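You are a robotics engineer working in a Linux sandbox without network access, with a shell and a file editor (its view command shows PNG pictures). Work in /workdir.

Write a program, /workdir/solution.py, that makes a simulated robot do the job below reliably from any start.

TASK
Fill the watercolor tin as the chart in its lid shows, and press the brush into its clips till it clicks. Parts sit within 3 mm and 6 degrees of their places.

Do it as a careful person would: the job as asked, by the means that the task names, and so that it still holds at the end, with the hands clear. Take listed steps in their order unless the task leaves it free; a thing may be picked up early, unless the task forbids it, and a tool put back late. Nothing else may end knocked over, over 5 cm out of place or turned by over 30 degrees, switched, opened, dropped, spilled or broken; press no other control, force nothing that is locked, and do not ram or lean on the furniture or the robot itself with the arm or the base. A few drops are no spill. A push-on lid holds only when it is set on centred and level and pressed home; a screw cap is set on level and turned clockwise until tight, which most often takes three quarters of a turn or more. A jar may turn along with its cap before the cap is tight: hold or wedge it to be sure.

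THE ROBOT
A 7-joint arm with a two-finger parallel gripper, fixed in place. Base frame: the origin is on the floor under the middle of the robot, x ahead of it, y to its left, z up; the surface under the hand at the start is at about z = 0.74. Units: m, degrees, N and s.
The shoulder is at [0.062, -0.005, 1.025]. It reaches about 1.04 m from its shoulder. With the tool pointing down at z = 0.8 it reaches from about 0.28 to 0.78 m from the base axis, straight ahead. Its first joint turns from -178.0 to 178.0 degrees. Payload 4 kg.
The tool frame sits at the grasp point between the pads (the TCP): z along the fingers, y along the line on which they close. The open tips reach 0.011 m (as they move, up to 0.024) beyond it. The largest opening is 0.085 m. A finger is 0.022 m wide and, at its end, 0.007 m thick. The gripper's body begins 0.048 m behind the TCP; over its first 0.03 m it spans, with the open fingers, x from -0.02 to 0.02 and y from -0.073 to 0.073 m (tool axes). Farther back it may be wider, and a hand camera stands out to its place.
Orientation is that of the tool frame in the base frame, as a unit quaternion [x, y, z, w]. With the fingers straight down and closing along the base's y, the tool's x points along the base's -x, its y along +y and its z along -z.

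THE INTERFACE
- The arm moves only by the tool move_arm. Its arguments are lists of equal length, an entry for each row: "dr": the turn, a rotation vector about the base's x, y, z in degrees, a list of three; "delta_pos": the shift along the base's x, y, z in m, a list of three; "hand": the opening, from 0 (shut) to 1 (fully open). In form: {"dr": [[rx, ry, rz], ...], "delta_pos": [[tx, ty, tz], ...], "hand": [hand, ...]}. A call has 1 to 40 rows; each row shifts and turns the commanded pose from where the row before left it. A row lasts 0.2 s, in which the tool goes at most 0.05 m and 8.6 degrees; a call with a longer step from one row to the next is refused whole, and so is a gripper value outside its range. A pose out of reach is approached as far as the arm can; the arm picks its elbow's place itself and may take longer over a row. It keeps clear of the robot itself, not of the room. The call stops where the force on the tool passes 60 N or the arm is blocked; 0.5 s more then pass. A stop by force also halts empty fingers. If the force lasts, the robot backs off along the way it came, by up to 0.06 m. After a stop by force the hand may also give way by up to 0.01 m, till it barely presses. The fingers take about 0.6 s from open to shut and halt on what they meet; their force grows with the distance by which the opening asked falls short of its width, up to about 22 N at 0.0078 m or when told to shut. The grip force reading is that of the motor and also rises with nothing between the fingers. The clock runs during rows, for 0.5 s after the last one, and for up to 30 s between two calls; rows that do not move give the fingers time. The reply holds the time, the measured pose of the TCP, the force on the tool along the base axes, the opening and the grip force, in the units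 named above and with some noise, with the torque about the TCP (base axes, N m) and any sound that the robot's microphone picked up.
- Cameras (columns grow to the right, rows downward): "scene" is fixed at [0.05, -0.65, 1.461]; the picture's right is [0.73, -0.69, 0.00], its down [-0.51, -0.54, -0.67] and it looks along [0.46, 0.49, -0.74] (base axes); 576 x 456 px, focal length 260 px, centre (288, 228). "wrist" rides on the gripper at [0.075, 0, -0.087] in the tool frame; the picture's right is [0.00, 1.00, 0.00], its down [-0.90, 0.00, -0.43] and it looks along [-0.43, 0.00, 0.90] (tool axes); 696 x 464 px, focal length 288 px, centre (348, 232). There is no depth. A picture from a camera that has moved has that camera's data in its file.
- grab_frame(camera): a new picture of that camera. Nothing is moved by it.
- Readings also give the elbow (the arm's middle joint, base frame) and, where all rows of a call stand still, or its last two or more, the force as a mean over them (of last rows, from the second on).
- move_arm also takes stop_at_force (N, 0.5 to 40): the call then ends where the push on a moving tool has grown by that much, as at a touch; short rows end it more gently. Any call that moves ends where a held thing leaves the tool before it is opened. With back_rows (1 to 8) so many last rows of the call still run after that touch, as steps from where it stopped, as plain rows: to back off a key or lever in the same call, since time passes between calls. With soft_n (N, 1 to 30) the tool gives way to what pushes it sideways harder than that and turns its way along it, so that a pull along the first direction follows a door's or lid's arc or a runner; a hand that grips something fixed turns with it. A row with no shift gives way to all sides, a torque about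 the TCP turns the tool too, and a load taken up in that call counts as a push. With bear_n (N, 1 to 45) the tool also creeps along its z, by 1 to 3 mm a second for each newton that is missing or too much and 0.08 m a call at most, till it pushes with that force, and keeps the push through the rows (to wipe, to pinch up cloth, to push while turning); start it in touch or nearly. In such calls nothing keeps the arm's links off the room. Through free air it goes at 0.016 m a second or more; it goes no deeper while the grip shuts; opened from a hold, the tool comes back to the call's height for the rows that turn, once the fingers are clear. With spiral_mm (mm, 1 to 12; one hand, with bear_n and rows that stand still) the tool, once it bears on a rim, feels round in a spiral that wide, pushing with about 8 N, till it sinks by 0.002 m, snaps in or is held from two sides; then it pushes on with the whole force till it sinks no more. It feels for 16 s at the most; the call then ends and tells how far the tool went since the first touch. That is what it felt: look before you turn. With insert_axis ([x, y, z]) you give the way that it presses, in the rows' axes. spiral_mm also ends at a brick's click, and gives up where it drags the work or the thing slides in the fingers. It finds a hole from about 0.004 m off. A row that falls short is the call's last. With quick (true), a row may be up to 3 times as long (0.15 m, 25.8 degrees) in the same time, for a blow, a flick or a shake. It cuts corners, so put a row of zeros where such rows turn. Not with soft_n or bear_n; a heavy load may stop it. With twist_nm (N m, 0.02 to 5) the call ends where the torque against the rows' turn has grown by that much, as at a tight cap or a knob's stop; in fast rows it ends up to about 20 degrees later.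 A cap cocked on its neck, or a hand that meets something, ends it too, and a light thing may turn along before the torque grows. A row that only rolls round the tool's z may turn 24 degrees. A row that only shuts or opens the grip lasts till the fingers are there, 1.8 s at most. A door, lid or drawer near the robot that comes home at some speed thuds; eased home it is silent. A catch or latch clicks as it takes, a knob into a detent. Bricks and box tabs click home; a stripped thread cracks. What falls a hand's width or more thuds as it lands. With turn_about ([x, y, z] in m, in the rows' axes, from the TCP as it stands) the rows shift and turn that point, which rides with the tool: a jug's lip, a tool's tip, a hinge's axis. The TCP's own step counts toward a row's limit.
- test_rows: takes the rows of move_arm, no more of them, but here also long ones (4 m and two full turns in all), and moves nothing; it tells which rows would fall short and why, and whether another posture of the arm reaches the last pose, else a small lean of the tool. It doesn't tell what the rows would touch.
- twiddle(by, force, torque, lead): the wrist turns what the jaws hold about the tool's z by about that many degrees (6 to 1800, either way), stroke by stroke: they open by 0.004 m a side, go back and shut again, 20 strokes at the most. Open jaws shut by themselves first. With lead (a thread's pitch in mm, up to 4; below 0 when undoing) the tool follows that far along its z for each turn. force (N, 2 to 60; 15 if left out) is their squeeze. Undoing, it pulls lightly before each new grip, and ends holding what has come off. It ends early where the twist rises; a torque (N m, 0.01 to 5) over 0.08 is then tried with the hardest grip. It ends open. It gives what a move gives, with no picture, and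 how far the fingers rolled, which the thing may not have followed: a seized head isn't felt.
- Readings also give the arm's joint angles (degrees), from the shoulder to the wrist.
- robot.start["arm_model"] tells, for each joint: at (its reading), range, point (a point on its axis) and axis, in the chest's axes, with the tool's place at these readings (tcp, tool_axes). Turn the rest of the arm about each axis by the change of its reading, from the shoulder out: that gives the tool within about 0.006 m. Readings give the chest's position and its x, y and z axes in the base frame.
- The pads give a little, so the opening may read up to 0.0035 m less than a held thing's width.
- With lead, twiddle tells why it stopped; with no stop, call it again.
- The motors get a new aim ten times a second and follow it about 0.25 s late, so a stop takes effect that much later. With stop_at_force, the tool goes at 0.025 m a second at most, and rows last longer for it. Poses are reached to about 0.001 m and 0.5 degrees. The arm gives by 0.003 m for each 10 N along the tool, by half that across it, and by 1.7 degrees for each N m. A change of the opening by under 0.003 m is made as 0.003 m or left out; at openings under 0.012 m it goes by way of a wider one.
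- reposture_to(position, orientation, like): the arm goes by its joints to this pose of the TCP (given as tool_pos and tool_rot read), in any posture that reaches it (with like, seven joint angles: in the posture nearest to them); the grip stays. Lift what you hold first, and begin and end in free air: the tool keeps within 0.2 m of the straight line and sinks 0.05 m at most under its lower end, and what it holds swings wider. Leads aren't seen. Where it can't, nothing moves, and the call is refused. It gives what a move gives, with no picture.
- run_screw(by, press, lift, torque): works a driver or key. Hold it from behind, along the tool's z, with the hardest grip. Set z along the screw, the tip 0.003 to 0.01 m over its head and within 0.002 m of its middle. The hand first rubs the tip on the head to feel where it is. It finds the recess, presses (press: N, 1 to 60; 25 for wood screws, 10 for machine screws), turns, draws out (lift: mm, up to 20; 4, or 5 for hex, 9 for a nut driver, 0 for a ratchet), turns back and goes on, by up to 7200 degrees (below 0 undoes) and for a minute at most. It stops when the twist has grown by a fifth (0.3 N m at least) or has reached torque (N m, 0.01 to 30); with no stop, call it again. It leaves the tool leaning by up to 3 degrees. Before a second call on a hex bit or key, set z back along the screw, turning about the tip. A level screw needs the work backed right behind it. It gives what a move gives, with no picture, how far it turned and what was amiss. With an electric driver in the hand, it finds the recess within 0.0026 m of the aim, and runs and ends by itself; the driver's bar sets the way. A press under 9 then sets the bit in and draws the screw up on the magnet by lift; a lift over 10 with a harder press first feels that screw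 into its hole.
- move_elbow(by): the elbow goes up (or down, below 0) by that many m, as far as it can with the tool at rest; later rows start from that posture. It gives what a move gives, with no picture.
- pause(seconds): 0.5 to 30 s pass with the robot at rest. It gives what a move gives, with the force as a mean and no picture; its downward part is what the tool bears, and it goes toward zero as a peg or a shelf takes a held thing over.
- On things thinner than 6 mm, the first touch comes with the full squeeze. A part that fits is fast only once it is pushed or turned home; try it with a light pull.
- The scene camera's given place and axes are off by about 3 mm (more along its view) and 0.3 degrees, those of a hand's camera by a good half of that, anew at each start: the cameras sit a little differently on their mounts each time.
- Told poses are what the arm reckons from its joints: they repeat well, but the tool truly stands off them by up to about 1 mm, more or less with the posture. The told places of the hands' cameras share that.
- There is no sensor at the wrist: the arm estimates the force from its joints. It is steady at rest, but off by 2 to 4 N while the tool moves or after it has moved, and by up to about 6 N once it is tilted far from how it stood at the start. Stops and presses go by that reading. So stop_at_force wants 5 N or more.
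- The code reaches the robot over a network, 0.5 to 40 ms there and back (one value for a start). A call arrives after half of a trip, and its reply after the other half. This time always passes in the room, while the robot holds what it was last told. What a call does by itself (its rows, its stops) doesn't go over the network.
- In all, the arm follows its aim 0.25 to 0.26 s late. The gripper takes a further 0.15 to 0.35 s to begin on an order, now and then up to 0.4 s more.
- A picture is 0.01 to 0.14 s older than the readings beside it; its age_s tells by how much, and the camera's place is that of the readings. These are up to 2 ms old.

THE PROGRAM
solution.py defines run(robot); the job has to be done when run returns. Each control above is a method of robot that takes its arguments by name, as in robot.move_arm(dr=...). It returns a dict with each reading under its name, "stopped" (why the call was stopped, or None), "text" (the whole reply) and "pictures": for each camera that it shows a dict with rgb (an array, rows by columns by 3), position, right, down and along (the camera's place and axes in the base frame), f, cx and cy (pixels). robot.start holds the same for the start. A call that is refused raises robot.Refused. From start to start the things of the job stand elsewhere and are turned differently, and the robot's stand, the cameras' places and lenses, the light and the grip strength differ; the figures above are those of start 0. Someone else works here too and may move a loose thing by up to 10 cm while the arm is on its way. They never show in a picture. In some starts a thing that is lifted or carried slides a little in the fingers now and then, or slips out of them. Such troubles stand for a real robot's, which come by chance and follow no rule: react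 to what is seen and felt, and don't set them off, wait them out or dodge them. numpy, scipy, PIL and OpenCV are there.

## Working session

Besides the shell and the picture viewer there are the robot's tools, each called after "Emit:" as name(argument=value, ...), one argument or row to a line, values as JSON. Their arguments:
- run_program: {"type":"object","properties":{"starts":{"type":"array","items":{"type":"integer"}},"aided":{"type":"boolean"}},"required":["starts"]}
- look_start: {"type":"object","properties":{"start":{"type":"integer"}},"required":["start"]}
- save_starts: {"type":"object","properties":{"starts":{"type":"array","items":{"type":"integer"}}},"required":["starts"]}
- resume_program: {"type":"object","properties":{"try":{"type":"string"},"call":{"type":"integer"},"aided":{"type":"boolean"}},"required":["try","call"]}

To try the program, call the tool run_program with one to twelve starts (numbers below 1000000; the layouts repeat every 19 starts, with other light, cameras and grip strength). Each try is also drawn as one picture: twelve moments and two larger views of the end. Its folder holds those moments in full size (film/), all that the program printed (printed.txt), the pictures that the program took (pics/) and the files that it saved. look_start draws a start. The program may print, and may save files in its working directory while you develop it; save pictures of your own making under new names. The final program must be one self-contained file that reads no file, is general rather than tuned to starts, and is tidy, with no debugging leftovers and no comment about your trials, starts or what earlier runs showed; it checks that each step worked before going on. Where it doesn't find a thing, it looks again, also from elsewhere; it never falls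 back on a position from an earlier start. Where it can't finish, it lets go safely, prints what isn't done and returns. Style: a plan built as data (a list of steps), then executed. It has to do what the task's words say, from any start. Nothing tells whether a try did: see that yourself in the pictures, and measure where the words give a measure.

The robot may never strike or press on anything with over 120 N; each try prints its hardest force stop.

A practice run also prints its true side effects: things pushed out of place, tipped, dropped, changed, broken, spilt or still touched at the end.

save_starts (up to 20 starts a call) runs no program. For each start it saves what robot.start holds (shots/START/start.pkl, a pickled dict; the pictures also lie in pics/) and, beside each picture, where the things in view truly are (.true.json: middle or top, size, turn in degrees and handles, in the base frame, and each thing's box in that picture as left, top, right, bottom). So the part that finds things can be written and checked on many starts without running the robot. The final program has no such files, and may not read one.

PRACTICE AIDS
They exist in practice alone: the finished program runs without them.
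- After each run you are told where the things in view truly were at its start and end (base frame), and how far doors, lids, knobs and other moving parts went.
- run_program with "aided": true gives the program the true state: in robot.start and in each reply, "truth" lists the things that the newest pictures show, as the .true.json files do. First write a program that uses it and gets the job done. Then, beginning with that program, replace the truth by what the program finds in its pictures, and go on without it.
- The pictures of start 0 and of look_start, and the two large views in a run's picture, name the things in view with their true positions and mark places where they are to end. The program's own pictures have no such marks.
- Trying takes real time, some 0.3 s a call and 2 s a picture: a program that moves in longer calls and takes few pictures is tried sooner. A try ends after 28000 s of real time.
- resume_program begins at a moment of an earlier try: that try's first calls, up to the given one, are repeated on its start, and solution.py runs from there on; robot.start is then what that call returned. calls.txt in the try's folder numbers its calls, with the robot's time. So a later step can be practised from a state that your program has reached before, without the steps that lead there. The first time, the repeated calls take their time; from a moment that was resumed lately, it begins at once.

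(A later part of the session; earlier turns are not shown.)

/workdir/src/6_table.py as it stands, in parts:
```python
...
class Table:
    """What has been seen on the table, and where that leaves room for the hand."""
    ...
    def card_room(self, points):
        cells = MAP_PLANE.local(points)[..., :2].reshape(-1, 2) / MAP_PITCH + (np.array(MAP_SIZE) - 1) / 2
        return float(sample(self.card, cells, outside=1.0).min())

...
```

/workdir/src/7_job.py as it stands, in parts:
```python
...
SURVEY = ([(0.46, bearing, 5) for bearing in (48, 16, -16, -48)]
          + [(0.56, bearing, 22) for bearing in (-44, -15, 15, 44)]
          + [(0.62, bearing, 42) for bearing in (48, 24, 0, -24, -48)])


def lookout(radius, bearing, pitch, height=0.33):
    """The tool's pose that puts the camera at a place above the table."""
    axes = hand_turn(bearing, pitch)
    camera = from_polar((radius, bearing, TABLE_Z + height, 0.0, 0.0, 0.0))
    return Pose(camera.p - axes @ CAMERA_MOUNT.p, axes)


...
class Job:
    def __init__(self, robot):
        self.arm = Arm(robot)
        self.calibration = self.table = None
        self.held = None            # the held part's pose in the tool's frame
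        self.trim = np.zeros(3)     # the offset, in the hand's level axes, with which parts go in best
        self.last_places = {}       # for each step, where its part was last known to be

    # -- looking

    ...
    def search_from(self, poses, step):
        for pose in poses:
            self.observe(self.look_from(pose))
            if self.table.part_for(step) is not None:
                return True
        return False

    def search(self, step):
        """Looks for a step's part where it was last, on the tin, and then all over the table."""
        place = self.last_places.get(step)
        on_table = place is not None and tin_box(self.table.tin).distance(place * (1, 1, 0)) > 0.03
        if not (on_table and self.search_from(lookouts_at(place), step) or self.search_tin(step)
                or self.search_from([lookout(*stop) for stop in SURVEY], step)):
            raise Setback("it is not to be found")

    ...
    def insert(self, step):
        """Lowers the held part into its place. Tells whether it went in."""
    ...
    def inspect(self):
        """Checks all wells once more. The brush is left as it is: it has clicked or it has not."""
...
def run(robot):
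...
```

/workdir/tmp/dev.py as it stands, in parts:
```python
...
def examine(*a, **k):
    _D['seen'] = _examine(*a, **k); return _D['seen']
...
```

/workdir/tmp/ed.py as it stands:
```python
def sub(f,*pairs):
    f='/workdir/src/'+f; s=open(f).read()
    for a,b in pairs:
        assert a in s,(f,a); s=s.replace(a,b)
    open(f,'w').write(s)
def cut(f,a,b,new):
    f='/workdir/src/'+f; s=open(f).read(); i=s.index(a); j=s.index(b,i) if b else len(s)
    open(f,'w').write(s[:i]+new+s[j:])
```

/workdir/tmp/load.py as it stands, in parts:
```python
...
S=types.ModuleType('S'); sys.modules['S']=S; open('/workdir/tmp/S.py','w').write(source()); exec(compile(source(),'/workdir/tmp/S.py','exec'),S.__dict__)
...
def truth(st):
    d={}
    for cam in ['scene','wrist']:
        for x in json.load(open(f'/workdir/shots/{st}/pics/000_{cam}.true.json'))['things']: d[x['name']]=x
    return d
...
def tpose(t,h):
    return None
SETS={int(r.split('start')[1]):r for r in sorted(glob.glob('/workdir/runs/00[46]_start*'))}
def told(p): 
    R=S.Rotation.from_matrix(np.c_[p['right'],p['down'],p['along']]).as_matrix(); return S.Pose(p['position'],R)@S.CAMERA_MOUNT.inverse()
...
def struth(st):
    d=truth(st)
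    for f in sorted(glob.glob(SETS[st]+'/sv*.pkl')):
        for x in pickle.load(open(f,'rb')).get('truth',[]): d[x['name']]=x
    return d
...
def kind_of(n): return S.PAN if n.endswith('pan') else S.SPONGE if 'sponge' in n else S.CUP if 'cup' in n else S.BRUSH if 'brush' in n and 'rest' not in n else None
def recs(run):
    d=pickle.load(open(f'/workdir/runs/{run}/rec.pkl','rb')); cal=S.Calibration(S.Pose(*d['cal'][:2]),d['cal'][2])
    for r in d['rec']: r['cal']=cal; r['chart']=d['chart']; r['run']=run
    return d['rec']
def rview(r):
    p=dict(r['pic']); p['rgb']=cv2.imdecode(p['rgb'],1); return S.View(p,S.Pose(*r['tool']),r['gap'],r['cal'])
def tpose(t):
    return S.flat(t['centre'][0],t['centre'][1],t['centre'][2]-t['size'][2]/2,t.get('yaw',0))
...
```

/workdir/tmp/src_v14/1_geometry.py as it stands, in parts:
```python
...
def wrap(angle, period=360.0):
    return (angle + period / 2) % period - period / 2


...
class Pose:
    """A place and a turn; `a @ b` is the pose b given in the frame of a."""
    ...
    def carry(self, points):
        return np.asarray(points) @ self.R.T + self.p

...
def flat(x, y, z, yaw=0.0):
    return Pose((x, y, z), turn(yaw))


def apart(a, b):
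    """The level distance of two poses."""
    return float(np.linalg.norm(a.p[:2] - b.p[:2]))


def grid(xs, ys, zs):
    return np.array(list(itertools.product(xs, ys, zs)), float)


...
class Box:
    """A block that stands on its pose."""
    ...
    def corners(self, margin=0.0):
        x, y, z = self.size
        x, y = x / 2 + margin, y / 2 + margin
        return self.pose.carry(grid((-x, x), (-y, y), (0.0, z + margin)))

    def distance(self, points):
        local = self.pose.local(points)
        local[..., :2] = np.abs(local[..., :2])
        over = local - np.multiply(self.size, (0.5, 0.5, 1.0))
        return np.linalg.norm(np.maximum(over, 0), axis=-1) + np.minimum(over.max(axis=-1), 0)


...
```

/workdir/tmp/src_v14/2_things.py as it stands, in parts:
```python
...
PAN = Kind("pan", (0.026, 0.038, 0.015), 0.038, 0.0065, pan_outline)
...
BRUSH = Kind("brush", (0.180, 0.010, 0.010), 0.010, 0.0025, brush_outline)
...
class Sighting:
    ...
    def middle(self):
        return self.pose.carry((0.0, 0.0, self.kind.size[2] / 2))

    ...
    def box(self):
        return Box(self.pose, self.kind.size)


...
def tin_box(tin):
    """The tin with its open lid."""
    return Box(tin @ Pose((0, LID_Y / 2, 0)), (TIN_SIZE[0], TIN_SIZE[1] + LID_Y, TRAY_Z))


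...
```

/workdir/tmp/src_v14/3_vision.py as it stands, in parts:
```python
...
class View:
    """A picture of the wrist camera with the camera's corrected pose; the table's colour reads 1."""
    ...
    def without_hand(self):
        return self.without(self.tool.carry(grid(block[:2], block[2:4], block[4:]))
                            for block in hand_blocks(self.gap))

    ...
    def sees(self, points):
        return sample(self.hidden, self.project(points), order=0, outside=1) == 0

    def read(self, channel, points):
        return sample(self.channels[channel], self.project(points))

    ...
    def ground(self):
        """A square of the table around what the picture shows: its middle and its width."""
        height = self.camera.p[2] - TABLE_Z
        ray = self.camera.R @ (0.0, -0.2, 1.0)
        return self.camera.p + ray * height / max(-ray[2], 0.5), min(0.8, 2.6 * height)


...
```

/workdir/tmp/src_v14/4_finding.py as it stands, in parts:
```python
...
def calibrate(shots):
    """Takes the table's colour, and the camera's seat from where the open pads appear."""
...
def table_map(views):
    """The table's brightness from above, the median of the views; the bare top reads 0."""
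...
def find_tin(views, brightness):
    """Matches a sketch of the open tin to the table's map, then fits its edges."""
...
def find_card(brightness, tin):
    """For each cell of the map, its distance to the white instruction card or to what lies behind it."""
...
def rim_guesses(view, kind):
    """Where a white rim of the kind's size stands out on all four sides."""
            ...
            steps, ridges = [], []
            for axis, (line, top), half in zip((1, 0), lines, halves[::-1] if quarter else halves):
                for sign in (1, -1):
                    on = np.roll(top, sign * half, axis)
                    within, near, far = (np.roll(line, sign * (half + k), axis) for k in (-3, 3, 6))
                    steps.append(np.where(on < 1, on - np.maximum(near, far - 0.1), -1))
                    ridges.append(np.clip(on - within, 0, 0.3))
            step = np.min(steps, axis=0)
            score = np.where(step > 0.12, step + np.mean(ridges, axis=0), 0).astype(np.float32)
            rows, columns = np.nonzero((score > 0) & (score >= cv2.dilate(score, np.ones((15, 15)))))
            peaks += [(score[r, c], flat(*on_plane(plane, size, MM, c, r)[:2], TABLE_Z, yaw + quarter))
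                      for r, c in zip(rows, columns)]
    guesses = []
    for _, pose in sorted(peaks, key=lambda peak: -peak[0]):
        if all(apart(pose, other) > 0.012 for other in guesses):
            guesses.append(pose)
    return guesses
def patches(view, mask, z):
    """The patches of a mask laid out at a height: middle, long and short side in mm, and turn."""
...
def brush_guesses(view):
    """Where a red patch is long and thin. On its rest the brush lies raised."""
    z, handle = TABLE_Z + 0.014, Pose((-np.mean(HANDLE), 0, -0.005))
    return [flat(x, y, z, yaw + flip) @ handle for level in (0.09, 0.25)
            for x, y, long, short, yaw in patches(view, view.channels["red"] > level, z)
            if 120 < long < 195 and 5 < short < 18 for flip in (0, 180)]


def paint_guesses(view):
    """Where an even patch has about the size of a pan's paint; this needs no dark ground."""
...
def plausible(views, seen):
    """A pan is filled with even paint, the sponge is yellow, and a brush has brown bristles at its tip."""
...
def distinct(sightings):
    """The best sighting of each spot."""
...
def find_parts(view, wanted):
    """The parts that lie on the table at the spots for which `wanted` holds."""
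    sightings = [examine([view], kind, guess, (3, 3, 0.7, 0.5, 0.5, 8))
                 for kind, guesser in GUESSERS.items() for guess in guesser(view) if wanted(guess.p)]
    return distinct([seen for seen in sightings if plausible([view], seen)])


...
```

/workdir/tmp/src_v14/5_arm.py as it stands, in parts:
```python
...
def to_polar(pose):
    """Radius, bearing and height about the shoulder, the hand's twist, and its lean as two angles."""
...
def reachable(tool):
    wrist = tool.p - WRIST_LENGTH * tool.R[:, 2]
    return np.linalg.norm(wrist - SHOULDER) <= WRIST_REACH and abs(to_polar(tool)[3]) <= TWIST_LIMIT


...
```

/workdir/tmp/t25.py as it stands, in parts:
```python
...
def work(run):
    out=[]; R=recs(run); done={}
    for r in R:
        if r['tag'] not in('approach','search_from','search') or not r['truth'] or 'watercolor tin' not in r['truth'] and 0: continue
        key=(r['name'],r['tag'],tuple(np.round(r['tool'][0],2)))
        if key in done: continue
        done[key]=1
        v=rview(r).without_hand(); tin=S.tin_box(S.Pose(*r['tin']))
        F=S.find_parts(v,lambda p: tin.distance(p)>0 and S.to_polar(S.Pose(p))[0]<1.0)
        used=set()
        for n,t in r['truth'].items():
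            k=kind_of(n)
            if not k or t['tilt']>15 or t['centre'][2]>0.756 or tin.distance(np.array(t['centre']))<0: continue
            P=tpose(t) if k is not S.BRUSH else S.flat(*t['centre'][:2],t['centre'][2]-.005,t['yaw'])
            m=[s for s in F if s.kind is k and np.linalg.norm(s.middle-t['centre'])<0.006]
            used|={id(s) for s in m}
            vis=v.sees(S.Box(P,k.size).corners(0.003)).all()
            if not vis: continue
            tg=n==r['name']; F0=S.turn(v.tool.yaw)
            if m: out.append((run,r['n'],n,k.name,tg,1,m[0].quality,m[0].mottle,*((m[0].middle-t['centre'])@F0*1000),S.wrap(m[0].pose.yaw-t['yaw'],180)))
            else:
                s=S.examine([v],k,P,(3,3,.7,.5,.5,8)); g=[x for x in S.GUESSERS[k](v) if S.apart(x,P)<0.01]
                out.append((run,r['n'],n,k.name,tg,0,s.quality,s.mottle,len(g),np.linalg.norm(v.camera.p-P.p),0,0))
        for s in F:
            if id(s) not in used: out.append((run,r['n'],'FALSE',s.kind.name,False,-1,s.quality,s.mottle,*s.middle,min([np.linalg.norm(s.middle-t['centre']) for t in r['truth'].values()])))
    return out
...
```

View /workdir/tmp/o.png

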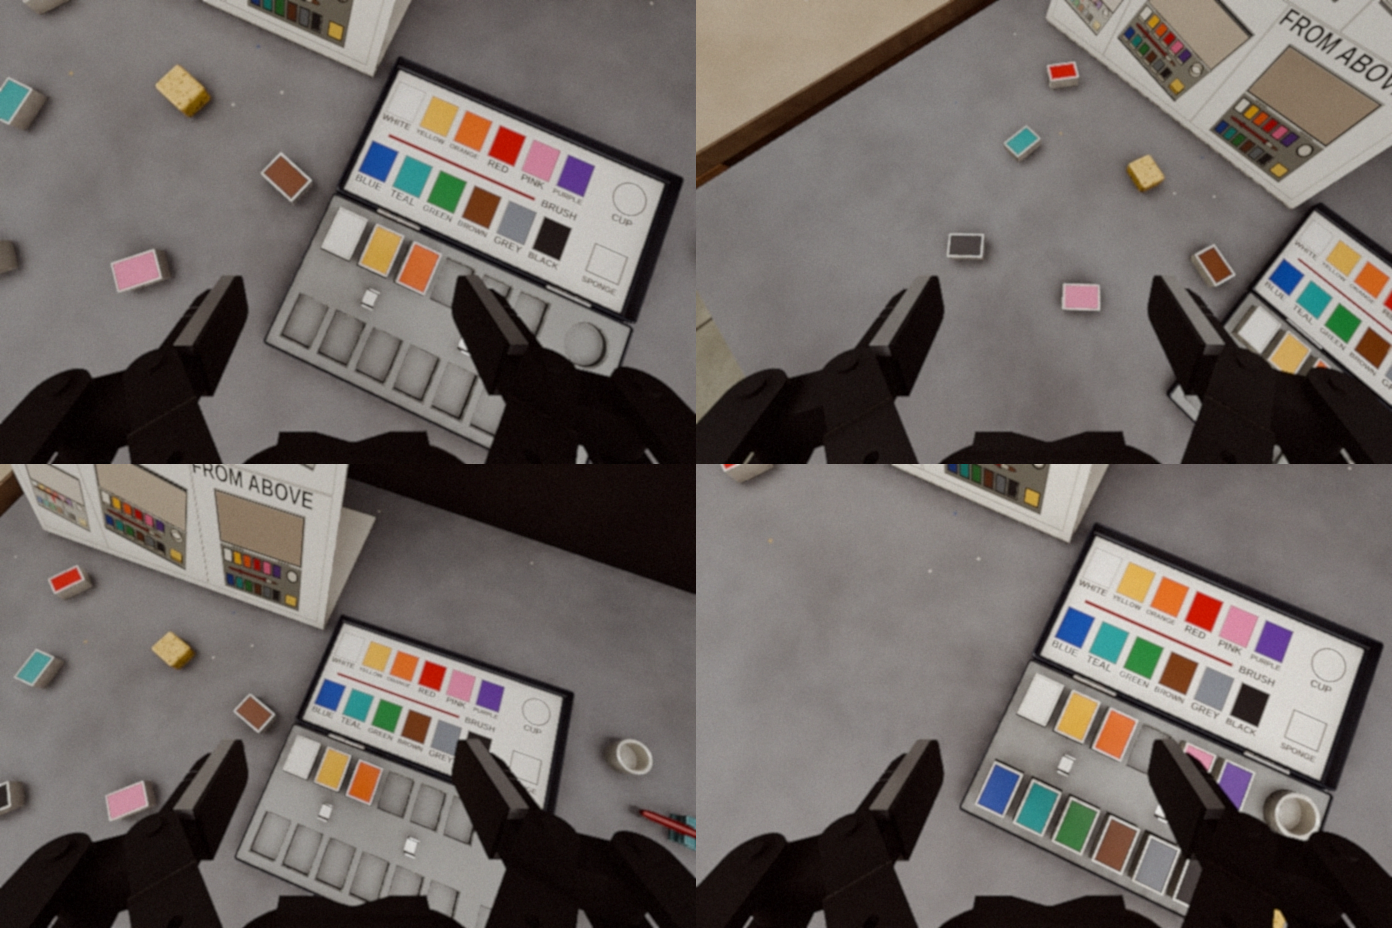

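```bash
cd /workdir/tmp && cat > t40.py <<'E'
from load import *
R=recs('022_start40')
for r in R:
    if r['n'] in (42,43,61,62,135,157):
        v=rview(r).without_hand()
        for n in ('red','teal','black','pink','brown'):
            t=r['truth'].get(n+' watercolor pan')
            if not t: continue
            P=tpose(t); g=[x for x in S.rim_guesses(v,S.PAN) if S.apart(x,P)<0.015]; g2=[x for x in S.paint_guesses(v) if S.apart(x,P)<0.015]
            s=S.examine([v],S.PAN,P,(3,3,.7,.5,.5,8))
            print(r['n'],n,'dist',round(np.linalg.norm(v.camera.p-P.p),3),'guess',[(round(S.apart(x,P)*1000,1),round(S.wrap(x.yaw-P.yaw,180))) for x in g],'paint',len(g2),'q',round(s.quality,2),'mottle',round(s.mottle,2),[ (round(e.quality,2),round(e.mottle,2)) for e in [S.examine([v],S.PAN,x,(3,3,.7,.5,.5,8)) for x in g+g2]], np.round(P.p-v.ground()[0],2), v.ground()[1])
E
python3 t40.py
```

```text
42 red dist 0.456 guess [] paint 0 q 1.0 mottle 0.17 [] [ 0.12  0.09 -0.  ] 0.8
42 teal dist 0.389 guess [] paint 1 q 1.0 mottle 0.04 [(1.0, np.float32(0.04))] [ 0.    0.05 -0.  ] 0.8
42 black dist 0.346 guess [(1.0, 6)] paint 2 q 1.0 mottle 0.02 [(1.0, np.float32(0.02)), (1.0, np.float32(0.02)), (1.0, np.float32(0.02))] [-0.13 -0.01 -0.  ] 0.8
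42 pink dist 0.33 guess [(0.5, -1)] paint 2 q 0.96 mottle 0.01 [(0.97, np.float32(0.01)), (0.97, np.float32(0.01)), (0.97, np.float32(0.01))] [-0.07 -0.14 -0.  ] 0.8
42 brown dist 0.382 guess [(1.0, 8)] paint 1 q 1.0 mottle 0.05 [(1.0, np.float32(0.05)), (1.0, np.float32(0.05))] [ 0.06 -0.21 -0.  ] 0.8
43 red dist 0.543 guess [] paint 0 q 1.0 mottle 0.12 [] [-0.08  0.36 -0.  ] 0.8
43 teal dist 0.503 guess [] paint 2 q 1.0 mottle 0.02 [(1.0, np.float32(0.02)), (1.0, np.float32(0.02))] [-0.19  0.31 -0.  ] 0.8
43 black dist 0.488 guess [] paint 0 q 0.0 mottle 0.2 [] [-0.32  0.25 -0.  ] 0.8
43 pink dist 0.396 guess [] paint 2 q 1.0 mottle 0.01 [(1.0, np.float32(0.01)), (1.0, np.float32(0.01))] [-0.27  0.13 -0.  ] 0.8
43 brown dist 0.35 guess [(1.2, 0)] paint 2 q 1.0 mottle 0.02 [(1.0, np.float32(0.02)), (1.0, np.float32(0.02)), (1.0, np.float32(0.02))] [-0.13  0.05 -0.  ] 0.8
61 red dist 0.456 guess [] paint 0 q 1.0 mottle 0.18 [] [ 0.12  0.09 -0.  ] 0.8
61 teal dist 0.389 guess [(1.1, -1)] paint 1 q 1.0 mottle 0.04 [(1.0, np.float32(0.04)), (1.0, np.float32(0.04))] [ 0.    0.05 -0.  ] 0.8
61 black dist 0.347 guess [(0.9, -2)] paint 2 q 1.0 mottle 0.02 [(1.0, np.float32(0.02)), (1.0, np.float32(0.02)), (1.0, np.float32(0.02))] [-0.13 -0.01 -0.  ] 0.8
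61 pink dist 0.33 guess [(0.6, -1)] paint 2 q 0.91 mottle 0.01 [(0.91, np.float32(0.01)), (0.91, np.float32(0.01)), (0.91, np.float32(0.01))] [-0.07 -0.14 -0.  ] 0.8
61 brown dist 0.381 guess [(0.3, 0)] paint 1 q 1.0 mottle 0.05 [(1.0, np.float32(0.05)), (1.0, np.float32(0.05))] [ 0.06 -0.21 -0.  ] 0.8
62 red dist 0.544 guess [] paint 0 q 1.0 mottle 0.13 [] [-0.08  0.36 -0.  ] 0.8
62 teal dist 0.504 guess [] paint 1 q 1.0 mottle 0.02 [(1.0, np.float32(0.02))] [-0.19  0.31 -0.  ] 0.8
62 black dist 0.489 guess [] paint 0 q 0.0 mottle 0.17 [] [-0.32  0.25 -0.  ] 0.8
62 pink dist 0.397 guess [] paint 2 q 0.98 mottle 0.01 [(0.98, np.float32(0.01)), (0.98, np.float32(0.01))] [-0.27  0.13 -0.  ] 0.8
62 brown dist 0.351 guess [(1.0, 0)] paint 2 q 1.0 mottle 0.02 [(1.0, np.float32(0.02)), (1.0, np.float32(0.02)), (1.0, np.float32(0.02))] [-0.13  0.05 -0.  ] 0.8
135 red dist 0.24 guess [(0.3, 2)] paint 2 q 1.0 mottle 0.03 [(1.0, np.float32(0.03)), (1.0, np.float32(0.03)), (1.0, np.float32(0.03))] [ 0.11 -0.03 -0.  ] 0.5431098285373359
135 teal dist 0.21 guess [(1.0, -1)] paint 2 q 1.0 mottle 0.06 [(1.0, np.float32(0.06)), (1.0, np.float32(0.06)), (1.0, np.float32(0.06))] [ 0.   -0.07 -0.  ] 0.5431098285373359
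135 black dist 0.258 guess [] paint 0 q 0.0 mottle 0.18 [] [-0.13 -0.13 -0.  ] 0.5431098285373359
135 pink dist 0.521 guess [] paint 0 q 0.0 mottle 0.0 [] [ 0.04 -0.54  0.01] 0.5431098285373359
157 red dist 0.252 guess [] paint 0 q 0.0 mottle 0.0 [] [ 0.01  0.12 -0.  ] 0.5310701236372599
157 pink dist 0.421 guess [] paint 0 q 0.0 mottle 0.0 [] [-0.05 -0.39  0.01] 0.5310701236372599
```

```bash
cd /workdir && ls runs/022_start40/pics | head -8; ls runs/022_start40/pics | wc -l; cat runs/022_start40/pics/$(ls runs/022_start40/pics | grep json | sed -n 3p) | head -c 700; echo; grep -h "survey tin" runs/02[12]_*/log.txt | sed 's/.*loose/loose/' ; ls runs | tr '\n' ' '; df -h /workdir | tail -1
```

```text
000_scene.json
000_scene.png
000_wrist.json
000_wrist.png
005_wrist.json
005_wrist.png
007_wrist.json
007_wrist.png
388
{"position": [0.369, 0.3373, 1.0698], "right": [0.7464, -0.6655, 0.0044], "down": [-0.6246, -0.6981, 0.3501], "along": [-0.2299, -0.264, -0.9367], "f": 288.2, "cx": 348.0, "cy": 232.0, "age_s": 0.016}
loose 17 missing []
loose 15 missing []
loose 15 missing []
loose 15 missing []
loose 15 missing []
loose 15 missing []
loose 15 missing []
loose 15 missing []
loose 15 missing []
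loose 15 missing []
loose 13 missing ['red watercolor pan', 'teal watercolor pan']
loose 15 missing []
loose 15 missing []
loose 15 missing []
loose 15 missing []
loose 15 missing []
002_start1 003_start0 004_start0 004_start1 005_start0 006_start12 006_start16 006_start2 006_start4 006_start7 006_start9 008_start4 009_start0 010_start19 010_start20 010_start21 010_start22 010_start23 010_start24 011_start20 011_start25 012_start21 012_start23 012_start26 012_start28 012_start30 012_start31 013_start23 013_start26 013_start27 013_start28 013_start29 013_start31 013_start32 013_start33 014_start32 015_start28 015_start32 015_start34 015_start35 015_start36 015_start37 016_start32 017_start32 018_start32 020_start32 021_start23 021_start28 021_start32 021_start34 021_start35 021_start36 021_start37 021_start38 022_start38 022_start39 022_start40 022_start41 022_start43 022_start44 022_start45 022_start46 /dev/vda        252G  7.0G   75G   9% /
```

```bash
cd /workdir/tmp && cat > t41.py <<'E'
from load import *
import sys,os
from PIL import Image
from multiprocessing import Pool
def rsurvey(run):
    fs=sorted(glob.glob(f'/workdir/runs/{run}/pics/*_wrist.png'))[1:14]; shots=[]
    for f in fs:
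        p=json.load(open(f[:-4]+'.json')); p['rgb']=np.array(Image.open(f).convert('RGB')); shots.append((p,told(p),0.0851))
    c=S.calibrate(shots); V=[S.View(p,t,g,c).without_hand() for p,t,g in shots]
    st=int(run.split('start')[1])%19
    T=struth(st) if st in SETS else truth(st)
    for r in recs(run):
        for n,t in (r['truth'] or {}).items(): T.setdefault(n,t)
    return V,T
def work(run):
    V,T=rsurvey(run); b=S.table_map(V); tin,q=S.find_tin(V,b); tb=S.Table(tin,S.find_card(b,tin)); box=S.tin_box(tin); out=[]
    import time; t0=time.process_time()
    for i,v in enumerate(V):
        F=S.find_parts(v,lambda p: box.distance(p)>0 and tb.card_room(p)>0.01 and S.to_polar(S.Pose(p))[0]<1.05); used=set()
        for n,t in T.items():
            k=kind_of(n)
            if not k: continue
            P=S.flat(*t['centre'][:2],t['centre'][2]-k.size[2]/2,t['yaw'])
            m=[s for s in F if s.kind is k and np.linalg.norm(s.middle-t['centre'])<0.008]; used|={id(s) for s in m}
            if v.sees(S.Box(P,k.size).corners(0.003)).all(): out.append((run,i,n,k.name,np.linalg.norm(v.camera.p-P.p),len(m)>0,m[0].quality if m else 0,*S.to_polar(P)[:2]))
        for s in F:
            if id(s) not in used: out.append((run,i,'FALSE',s.kind.name,np.linalg.norm(v.camera.p-s.pose.p),0,s.quality,s.mottle,*s.middle[:2],min(np.linalg.norm(s.middle-t['centre']) for t in T.values())))
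    return out,time.process_time()-t0
if __name__=='__main__':
    runs=[os.path.basename(r) for a in sys.argv[1:] for r in sorted(glob.glob('/workdir/runs/'+a)) if os.path.exists(r+'/rec.pkl')]
    R=Pool(2).map(work,runs); O=sum([r[0] for r in R],[]); print('cpu',np.mean([r[1] for r in R]))
    for k in ('pan','white','sponge','cup','brush'):
        A=np.array([o[4:6] for o in O if o[2]!='FALSE' and (o[3]==k and not o[2].startswith('white') or o[2].startswith(k))],float)
        print(k,[f"{a}:{A[(A[:,0]>a)&(A[:,0]<=a+.05),1].mean():.2f}" for a in (.3,.35,.4,.45,.5,.55,.6) if ((A[:,0]>a)&(A[:,0]<=a+.05)).any()])
    import collections; C=collections.defaultdict(list)
    for o in O:
        if o[2]!='FALSE': C[o[0],o[2]].append(o)
    for k,v in C.items():
        n=sum(o[5] for o in v)
        if n<=1: print('weak',k,n,'/',len(v),'nearest',round(min(o[4] for o in v),2),np.round(v[0][7:],2))
    print('radius',np.percentile([v[0][7] for v in C.values()],[0,50,95,100]),'bearing',np.percentile([v[0][8] for v in C.values()],[0,100]))
    Fa=[o for o in O if o[2]=='FALSE']; print('false',len(Fa))
    for o in Fa[:25]: print(o[0],o[1],o[3],np.round(o[4:],3))
E
time python3 t41.py '02[12]*' '010*' '013*'
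```

```text
multiprocessing.pool.RemoteTraceback: 
"""
Traceback (most recent call last):
  File "/workdir/tmp/t41.py", line 16, in work
    V,T=rsurvey(run); b=S.table_map(V); tin,q=S.find_tin(V,b); tb=S.Table(tin,S.find_card(b,tin)); box=S.tin_box(tin); out=[]
        ~~~~~~~^^^^^
  File "/workdir/tmp/t41.py", line 12, in rsurvey
    for r in recs(run):
             ~~~~^^^^^
  File "/workdir/tmp/load.py", line 44, in recs
    d=pickle.load(open(f'/workdir/runs/{run}/rec.pkl','rb')); cal=S.Calibration(S.Pose(*d['cal'][:2]),d['cal'][2])
                                                                                        ~~~~~~~~^^^^
TypeError: 'NoneType' object is not subscriptable
"""

The above exception was the direct cause of the following exception:

Traceback (most recent call last):
  File "/workdir/tmp/t41.py", line 31, in <module>
    R=Pool(2).map(work,runs); O=sum([r[0] for r in R],[]); print('cpu',np.mean([r[1] for r in R]))
TypeError: 'NoneType' object is not subscriptable

real	2m0.808s
user	3m43.428s
sys	0m8.583s
```

```bash
cd /workdir/tmp && python3 - <<'E'
s=open('t41.py').read()
s=s.replace("for r in recs(run):","for r in pickle.load(open(f'/workdir/runs/{run}/rec.pkl','rb'))['rec']:")
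s=s.replace("for r in sorted(glob.glob('/workdir/runs/'+a)) if os.path.exists(r+'/rec.pkl')]","for r in sorted(glob.glob('/workdir/runs/'+a)) if os.path.exists(r+'/rec.pkl') and len(glob.glob(r+'/pics/*.png'))>20]")
open('t41.py','w').write(s)
E
time python3 t41.py '02[12]*' '012*' '013*'
```

```text
cpu 7.2171136308333335
pan ['0.3:1.00', '0.35:0.98', '0.4:1.00', '0.45:0.98', '0.5:0.84', '0.55:0.00', '0.6:0.00']
white ['0.3:1.00', '0.35:1.00', '0.4:1.00', '0.45:1.00', '0.5:1.00']
sponge ['0.3:1.00', '0.35:0.97', '0.4:1.00', '0.45:1.00', '0.5:1.00', '0.55:0.00']
cup ['0.3:1.00', '0.35:1.00', '0.4:1.00', '0.45:1.00', '0.5:1.00', '0.55:0.00']
brush ['0.3:0.80', '0.35:0.73', '0.4:1.00']
weak ('021_start23', 'yellow lifting sponge') 1 / 1 nearest 0.44 [ 0.91 51.44]
weak ('021_start28', 'orange watercolor pan') 1 / 1 nearest 0.37 [0.32 4.87]
weak ('021_start28', 'watercolor brush') 1 / 3 nearest 0.35 [  0.67 -10.18]
weak ('021_start36', 'grey watercolor pan') 1 / 1 nearest 0.37 [ 0.32 -6.5 ]
weak ('022_start40', 'green watercolor pan') 1 / 1 nearest 0.35 [ 0.32 15.95]
weak ('022_start40', 'grey watercolor pan') 1 / 1 nearest 0.35 [  0.33 -12.21]
weak ('022_start40', 'watercolor brush') 1 / 3 nearest 0.34 [  0.67 -10.29]
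weak ('022_start40', 'red watercolor pan') 0 / 2 nearest 0.46 [ 0.94 46.51]
weak ('022_start40', 'teal watercolor pan') 0 / 2 nearest 0.39 [ 0.83 49.94]
weak ('022_start45', 'watercolor brush') 1 / 1 nearest 0.36 [  0.72 -15.72]
weak ('012_start21', 'green watercolor pan') 1 / 1 nearest 0.36 [ 0.32 15.95]
weak ('012_start21', 'grey watercolor pan') 1 / 1 nearest 0.36 [  0.33 -12.21]
weak ('012_start21', 'watercolor brush') 1 / 3 nearest 0.35 [  0.67 -10.29]
weak ('012_start23', 'yellow lifting sponge') 1 / 1 nearest 0.44 [ 0.91 51.44]
weak ('012_start28', 'orange watercolor pan') 1 / 2 nearest 0.37 [0.32 4.87]
weak ('012_start28', 'watercolor brush') 1 / 3 nearest 0.35 [  0.67 -10.18]
weak ('013_start23', 'yellow lifting sponge') 1 / 1 nearest 0.44 [ 0.91 51.44]
weak ('013_start28', 'orange watercolor pan') 1 / 1 nearest 0.37 [0.32 4.87]
weak ('013_start28', 'watercolor brush') 1 / 3 nearest 0.35 [  0.67 -10.18]
weak ('013_start29', 'blue watercolor pan') 1 / 1 nearest 0.37 [  0.66 -55.26]
weak ('013_start29', 'green watercolor pan') 1 / 2 nearest 0.39 [  0.81 -18.17]
weak ('013_start33', 'watercolor brush') 1 / 3 nearest 0.34 [  0.68 -12.35]
radius [0.31804402 0.62805054 0.8302173  0.9372433 ] bearing [-55.25567493  55.15511467]
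false 12
021_start38 10 pan [0.556 0.    0.6   0.069 1.082 0.195 0.365]
022_start38 10 pan [0.554 0.    0.575 0.068 1.081 0.195 0.364]
022_start39 8 sponge [0.479 0.    0.646 0.351 0.734 0.226 0.009]
022_start40 12 brush [ 0.533  0.     0.702  0.451  0.628 -0.868  0.14 ]
022_start40 12 brush [ 0.523  0.     0.667  0.472  0.587 -0.868  0.152]
022_start43 9 pan [0.538 0.    0.875 0.054 1.051 0.301 0.359]
022_start46 7 pan [0.373 0.    0.55  0.03  0.56  0.533 0.004]
012_start21 12 brush [ 0.431  0.     0.667  0.334  0.627 -0.707  0.033]
012_start21 12 brush [ 0.447  0.     0.667  0.328  0.668 -0.707  0.03 ]
012_start30 2 pan [0.581 0.    0.475 0.047 0.393 0.336 0.003]
013_start23 12 brush [ 0.329  0.     1.     0.554  0.471 -0.41   0.209]
013_start27 11 brush [ 0.329  0.     0.741  0.275  0.707 -0.253  0.009]
real	2m8.526s
user	3m53.898s
sys	0m9.251s
```

```bash
cd /workdir/tmp && cat > t42.py <<'E'
from t41 import *
for run in ('022_start40','021_start28','013_start33'):
    V,T=rsurvey(run); t=T['watercolor brush']; P=S.flat(*t['centre'][:2],t['centre'][2]-.005,t['yaw'])
    for i,v in enumerate(V):
        if v.sees(S.Box(P,S.BRUSH.size).corners(0.003)).all():
            g=[x for x in S.brush_guesses(v) if S.apart(x,P)<0.05]
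            s=S.examine([v],S.BRUSH,P,(3,3,.7,.5,.5,8))
            print(run,i,'guess',[(round(S.apart(x,P)*1000),round(S.wrap(x.yaw-P.yaw))) for x in g],'q',round(s.quality,2),S.plausible([v],s),[(round(e.quality,2),bool(S.plausible([v],e))) for e in [S.examine([v],S.BRUSH,x,(3,3,.7,.5,.5,8)) for x in g]], 'mid seen', v.sees(P.carry(S.grid(np.linspace(-.09,.09,10),[0],[.005]))).mean(),[np.round(p[2:4]) for p in S.patches(v,v.channels['red']>0.25,.754) if np.hypot(p[0]-P.p[0],p[1]-P.p[1])<.08])
E
python3 t42.py
```

```text
022_start40 5 guess [(39, -180), (2, 0), (40, -180), (1, 0)] q 0.97 True [(0.75, False), (0.93, True), (0.75, False), (0.97, True)] mid seen 1.0 [array([140.,  12.])]
022_start40 10 guess [] q 0.94 True [] mid seen 0.9 [array([27., 10.]), array([82., 10.])]
022_start40 11 guess [] q 0.95 True [] mid seen 0.8 [array([113.,  11.])]
021_start28 5 guess [(37, -179), (3, 1), (39, -180), (1, 0)] q 0.98 True [(0.77, False), (0.98, True), (0.77, False), (0.98, True)] mid seen 1.0 [array([141.,  11.])]
021_start28 10 guess [] q 0.96 True [] mid seen 0.8 [array([30., 10.]), array([79., 10.])]
021_start28 11 guess [(12, -1)] q 0.97 True [(0.65, False)] mid seen 0.9 [array([119.,  11.])]
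013_start33 5 guess [(40, -180), (1, 0), (41, -179), (1, 1)] q 1.0 True [(0.82, False), (1.0, True), (0.85, False), (1.0, True)] mid seen 1.0 [array([141.,  12.])]
013_start33 10 guess [] q 0.96 True [] mid seen 0.8 [array([53., 11.]), array([58., 11.])]
013_start33 11 guess [] q 0.98 True [] mid seen 0.8 [array([28., 10.]), array([86., 11.])]
```

```bash
cd /workdir/tmp && cat > t43.py <<'E'
from t41 import *
import inspect,time
src=inspect.getsource(S.rim_guesses)
def job(run):
    out=[]
    V,T=rsurvey(run); b=S.table_map(V); tin,q=S.find_tin(V,b); tb=S.Table(tin,S.find_card(b,tin)); box=S.tin_box(tin)
    want=lambda p: box.distance(p)>0 and tb.card_room(p)>0.01 and S.to_polar(S.Pose(p))[0]<1.0
    for th in (0.12,0.08,0.05,0.03,0.0,'paint'):
        if th!='paint':
            d=dict(S.__dict__); exec(src.replace('step > 0.12',f'step > {th}'),d); f=lambda v:d['rim_guesses'](v,S.PAN)
        else: f=S.paint_guesses
        hit=n=ng=0; fal=[]; miss=[]
        for i,v in enumerate(V):
            G=[g for g in f(v) if want(g.p)]; ng+=len(G)
            F=[s for s in [S.examine([v],S.PAN,g,(3,3,.7,.5,.5,8)) for g in G] if S.plausible([v],s)]
            fal+=[(round(s.quality,2),round(float(s.mottle),2)) for s in F if min(np.linalg.norm(s.middle-t['centre']) for nn,t in T.items() if nn.endswith('pan'))>.008]
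            for nn,t in T.items():
                if nn.endswith('pan') and v.sees(S.Box(tpose(t),S.PAN.size).corners(.003)).all():
                    n+=1; ok=any(np.linalg.norm(s.middle-t['centre'])<.008 for s in F); hit+=ok
                    if not ok: miss.append(nn[:4]+'%.2f'%np.linalg.norm(v.camera.p-t['centre']))
        out.append(f'{run} {th} {hit}/{n} guesses {ng} false {fal[:8]} {len(fal)} miss {miss[:6]}')
    return out
for o in Pool(2).map(job,sys.argv[1:]): print('\n'.join(o))
E
time python3 t43.py 022_start40 021_start38 022_start46 013_start29
```

```text
Still running in the background as job /tmp/bash_jobs.1000/c396d40f1f9c (pid 6772).
```

```bash
sleep 120; cat /tmp/bash_jobs.1000/c396d40f1f9c/stdout; top -bn1 | head -12
```

```text
top - 21:32:21 up  4:55,  0 users,  load average: 2.04, 2.14, 1.92
Tasks: 84 total, 3 running, 81 sleep, 0 d-sleep, 0 stopped, 0 zombie
%Cpu(s):100.0 us,  0.0 sy,  0.0 ni,  0.0 id,  0.0 wa,  0.0 hi,  0.0 si,  0.0 st 
MiB Mem :   3984.7 total,   3097.3 free,    856.7 used,    267.3 buff/cache     
MiB Swap:      0.0 total,      0.0 free,      0.0 used.   3128.0 avail Mem 

  PID USER      PR  NI    VIRT    RES    SHR S  %CPU  %MEM     TIME+ COMMAND
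 6778 agent     20   0  760752 297520  27984 R 103.0   7.3  11:40.65 python3.13
 6779 agent     20   0  765760 303436  28012 R 103.0   7.4  11:40.56 python3.13
    1 root      10 -10   65648  13640  10072 S   0.0   0.3   1:15.51 process_a+
    2 root      20   0       0      0      0 S   0.0   0.0   0:00.00 kthreadd
    3 root      20   0       0      0      0 S   0.0   0.0   0:00.00 pool_work+
```

```bash
kill -- -$(cat /tmp/bash_jobs.1000/c396d40f1f9c/pid); cd /workdir/tmp && sed -i "s/(0.12,0.08,0.05,0.03,0.0,'paint')/(0.12,0.09,0.07,0.05,'paint')/" t43.py && time timeout 400 python3 t43.py 022_start40 021_start38 022_start46 013_start29
```

```text
022_start40 0.12 29/34 guesses 49 false [] 0 miss ['blue0.47', 'red 0.45', 'teal0.38', 'red 0.54', 'teal0.50']
022_start40 0.09 32/34 guesses 60 false [] 0 miss ['red 0.45', 'red 0.54']
022_start40 0.07 33/34 guesses 73 false [] 0 miss ['red 0.45']
022_start40 0.05 34/34 guesses 100 false [(0.45, 0.06)] 1 miss []
022_start40 paint 32/34 guesses 72 false [(0.42, 0.06)] 1 miss ['red 0.45', 'red 0.54']
021_start38 0.12 38/38 guesses 51 false [] 0 miss []
021_start38 0.09 38/38 guesses 61 false [(0.41, 0.07)] 1 miss []
021_start38 0.07 38/38 guesses 80 false [(0.41, 0.07)] 1 miss []
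021_start38 0.05 38/38 guesses 117 false [(0.41, 0.07), (0.45, 0.07)] 2 miss []
021_start38 paint 38/38 guesses 113 false [] 0 miss []
022_start46 0.12 41/42 guesses 49 false [(0.55, 0.03), (0.82, 0.04)] 2 miss ['brow0.50']
022_start46 0.09 42/42 guesses 56 false [(0.55, 0.03), (0.82, 0.04)] 2 miss []
022_start46 0.07 42/42 guesses 65 false [(0.55, 0.03), (0.82, 0.04)] 2 miss []
022_start46 0.05 42/42 guesses 81 false [(0.55, 0.03), (0.82, 0.04)] 2 miss []
022_start46 paint 42/42 guesses 131 false [(0.5, 0.03), (0.5, 0.02), (0.44, 0.03), (0.55, 0.08), (0.5, 0.02), (0.46, 0.04), (0.43, 0.02)] 7 miss []
013_start29 0.12 34/35 guesses 45 false [(0.44, 0.04), (0.49, 0.04)] 2 miss ['gree0.44']
013_start29 0.09 35/35 guesses 52 false [(0.44, 0.04), (0.49, 0.04)] 2 miss []
013_start29 0.07 35/35 guesses 61 false [(0.44, 0.04), (0.49, 0.04)] 2 miss []
013_start29 0.05 35/35 guesses 94 false [(0.44, 0.04), (0.49, 0.04)] 2 miss []
013_start29 paint 34/35 guesses 99 false [(0.59, 0.02)] 1 miss ['grey0.55']
real	0m53.761s
user	1m43.051s
sys	0m2.346s
```

```bash
cd /workdir/tmp && python3 - <<'E'
from ed import sub
sub('4_finding.py',('step > 0.12','step > 0.05'))
s=open('t41.py').read()
s=s.replace("[0]<1.05)","[0]<1.0)")
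s=s.replace("    import collections;","    for k in ('white','grey','black','yellow w','small','yellow l'): print(k,'q',np.percentile([o[6] for o in O if o[2].startswith(k) and o[5]],[0,2,10,50]).round(2))\n    print('maxcpu',max(r[1] for r in R))\n    import collections;")
s=s.replace("if n<=1: print('weak'","if n<1: print('weak'").replace("Fa[:25]","Fa[:60]")
open('t41.py','w').write(s)
E
time timeout 550 python3 t41.py '02[12]*' '012*' '013*'; timeout 100 python3 t25.py '022*'
```

```text
cpu 8.878743343833333
pan ['0.3:1.00', '0.35:0.98', '0.4:1.00', '0.45:1.00', '0.5:1.00', '0.55:0.00', '0.6:1.00']
white ['0.3:1.00', '0.35:1.00', '0.4:1.00', '0.45:1.00', '0.5:1.00']
sponge ['0.3:1.00', '0.35:0.97', '0.4:1.00', '0.45:1.00', '0.5:1.00', '0.55:0.00']
cup ['0.3:1.00', '0.35:1.00', '0.4:1.00', '0.45:1.00', '0.5:1.00', '0.55:0.00']
brush ['0.3:0.80', '0.35:0.73', '0.4:1.00']
white q [0.46 0.5  0.94 1.  ]
grey q [0.88 0.88 0.96 1.  ]
black q [0.99 1.   1.   1.  ]
yellow w q [0.8  0.88 0.96 1.  ]
small q [0.64 0.72 0.83 1.  ]
yellow l q [0.78 0.8  0.84 1.  ]
maxcpu 10.205044499000001
radius [0.31804402 0.62805054 0.8302173  0.9372433 ] bearing [-55.25567493  55.15511467]
false 29
021_start23 12 pan [ 0.501  0.     0.475  0.054  0.665 -0.791  0.534]
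021_start23 12 pan [ 0.413  0.     0.438  0.03   0.594 -0.682  0.423]
021_start38 9 pan [0.504 0.    0.407 0.073 0.533 0.615 0.237]
021_start38 11 pan [ 0.553  0.     0.452  0.068  0.631 -0.705  0.262]
022_start38 0 pan [0.415 0.    0.65  0.025 0.152 0.207 0.315]
022_start38 3 pan [ 0.387  0.     0.425  0.039  0.19  -0.449  0.215]
022_start38 11 pan [ 0.552  0.     0.438  0.069  0.629 -0.704  0.26 ]
022_start39 0 pan [0.434 0.    0.425 0.077 0.117 0.214 0.332]
022_start39 4 pan [ 0.422  0.     0.425  0.099  0.663 -0.218  0.035]
022_start39 8 sponge [0.479 0.    0.646 0.351 0.734 0.226 0.009]
022_start40 12 pan [ 0.507  0.     0.45   0.056  0.603 -0.834  0.114]
022_start43 0 pan [ 0.564  0.     0.438  0.075  0.54  -0.088  0.031]
022_start43 5 pan [ 0.34   0.     0.45   0.108  0.578 -0.089  0.042]
022_start46 7 pan [0.373 0.    0.55  0.03  0.56  0.533 0.004]
012_start21 12 brush [ 0.431  0.     0.667  0.334  0.627 -0.707  0.033]
012_start21 12 brush [ 0.447  0.     0.667  0.328  0.668 -0.707  0.03 ]
012_start23 12 pan [ 0.412  0.     0.475  0.063  0.592 -0.682  0.423]
012_start23 12 pan [ 0.501  0.     0.425  0.04   0.668 -0.789  0.532]
012_start23 12 pan [ 0.482  0.     0.425  0.049  0.607 -0.79   0.531]
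012_start26 3 pan [ 0.427  0.     0.45   0.06   0.604 -0.206  0.024]
012_start28 12 pan [ 0.513  0.     0.475  0.052  0.606 -0.836  0.552]
012_start28 12 pan [ 0.501  0.     0.45   0.055  0.539 -0.836  0.572]
012_start30 2 pan [0.581 0.    0.475 0.047 0.393 0.336 0.003]
013_start23 12 brush [ 0.329  0.     1.     0.554  0.471 -0.41   0.209]
013_start23 12 pan [ 0.503  0.     0.425  0.047  0.67  -0.79   0.534]
013_start27 11 brush [ 0.329  0.     0.741  0.275  0.707 -0.253  0.009]
013_start27 11 pan [ 0.473  0.     0.55   0.087  0.515 -0.575  0.142]
013_start28 12 pan [ 0.513  0.     0.475  0.05   0.607 -0.835  0.551]
013_start31 4 pan [ 0.376  0.     0.45   0.081  0.551 -0.232  0.025]
pan  target 102 / 102 q pct [1. 1. 1.] mottle [0.07 0.14] err [ 0.4 -0.   1.4 -0. ] [0.5 0.5 0.3 0.3]
pan white target 10 / 10 q pct [1. 1. 1.] mottle [0.04 0.04] err [ 0.2  0.   0.8 -0. ] [0.3 0.3 0.1 0.3]
pan   56 / 83 q pct [0.85 0.96 1.  ] mottle [0.05 0.07] err [ 0.3  0.   1.2 -0.1] [0.7 1.  0.4 0.2]
sponge  target 11 / 11 q pct [0.86 0.96 1.  ] mottle [0.11 0.15] err [0.5 0.1 0.1 0.1] [0.5 0.5 0.1 0.3]
sponge   14 / 16 q pct [0.85 0.9  0.98] mottle [0.21 0.22] err [ 0.5 -0.2  0.1  0.1] [0.4 0.8 0.1 0.3]
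cup  target 8 / 8 q pct [0.92 0.93 0.99] mottle [0.28 0.29] err [  0.2   0.2   0.1 -10. ] [ 0.3  0.6  0.1 62.4]
cup   8 / 8 q pct [0.88 0.89 0.97] mottle [0.25 0.28] err [  0.6   0.2   0.1 -18.5] [ 0.6  1.   0.  67. ]
brush  target 8 / 8 q pct [0.88 0.93 0.96] mottle [0.34 0.36] err [-0.1 -0.1  0.2 -0.1] [0.4 0.3 0.2 0.3]
brush   2 / 3 q pct [0.8  0.81 0.86] mottle [0.41 0.43] err [-0.3 -1.1  0.   0.1] [0.9 1.3 0.2 0.2]
022_start38 32 FALSE pan [0.425 0.096 0.826 0.457 0.747 0.159]
022_start38 58 FALSE pan [ 0.45   0.105  0.669 -0.199  0.748  0.031]
022_start39 58 FALSE pan [0.712 0.361 0.848 0.422 0.748 0.115]
022_start40 135 FALSE pan [0.475 0.035 0.771 0.682 0.747 0.065]
real	2m37.298s
user	4m44.903s
sys	0m10.958s
```

```bash
cd /workdir/tmp && python3 - <<'E'
from ed import sub
sub('4_finding.py',("    return distinct([seen for seen in sightings if plausible([view], seen)])",
 "    return distinct([seen for seen in sightings if seen.quality > 0.55 and plausible([view], seen)])"))
sub('7_job.py',
 ('''          + [(0.62, bearing, 42) for bearing in (48, 24, 0, -24, -48)])
''','''          + [(0.62, bearing, 42) for bearing in (48, 24, 0, -24, -48)])
# Each search of the table looks from elsewhere: how far the survey is drawn in, and a factor on its bearings.
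SWEEPS = [(0.0, 1.0), (0.05, 0.75), (0.02, 0.88)]
'''),
 ('''        self.last_places = {}       # for each step, where its part was last known to be
''','''        self.last_places = {}       # for each step, where its part was last known to be
        self.sweeps = itertools.cycle(SWEEPS)
'''),
 ('''    def search(self, step):
''','''    def search_table(self, step):
        inward, narrow = next(self.sweeps)
        return self.search_from([lookout(radius - inward, bearing * narrow, pitch, 0.30)
                                 for radius, bearing, pitch in SURVEY], step)

    def search(self, step):
'''),
 ('''                or self.search_from([lookout(*stop) for stop in SURVEY], step)):''','''                or self.search_table(step)):'''))
E
python3 - <<'E'
import sys; sys.path.insert(0,'/workdir/tmp')
from load import *
for i,n in S.SWEEPS:
    print([int(S.reachable(S.lookout(r-i,b*n,p,.30))) for r,b,p in S.SURVEY],[round(S.to_polar(S.lookout(r-i,b*n,p,.30))[0],2) for r,b,p in S.SURVEY[::4]])
E
cd /workdir && ./build.sh
```

```text
[1, 1, 1, 1, 1, 1, 1, 1, 1, 1, 1, 1, 1] [np.float64(0.39), np.float64(0.52), np.float64(0.62), np.float64(0.62)]
[1, 1, 1, 1, 1, 1, 1, 1, 1, 1, 1, 1, 1] [np.float64(0.34), np.float64(0.47), np.float64(0.57), np.float64(0.57)]
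[1, 1, 1, 1, 1, 1, 1, 1, 1, 1, 1, 1, 1] [np.float64(0.37), np.float64(0.5), np.float64(0.6), np.float64(0.6)]
1564 solution.py
```

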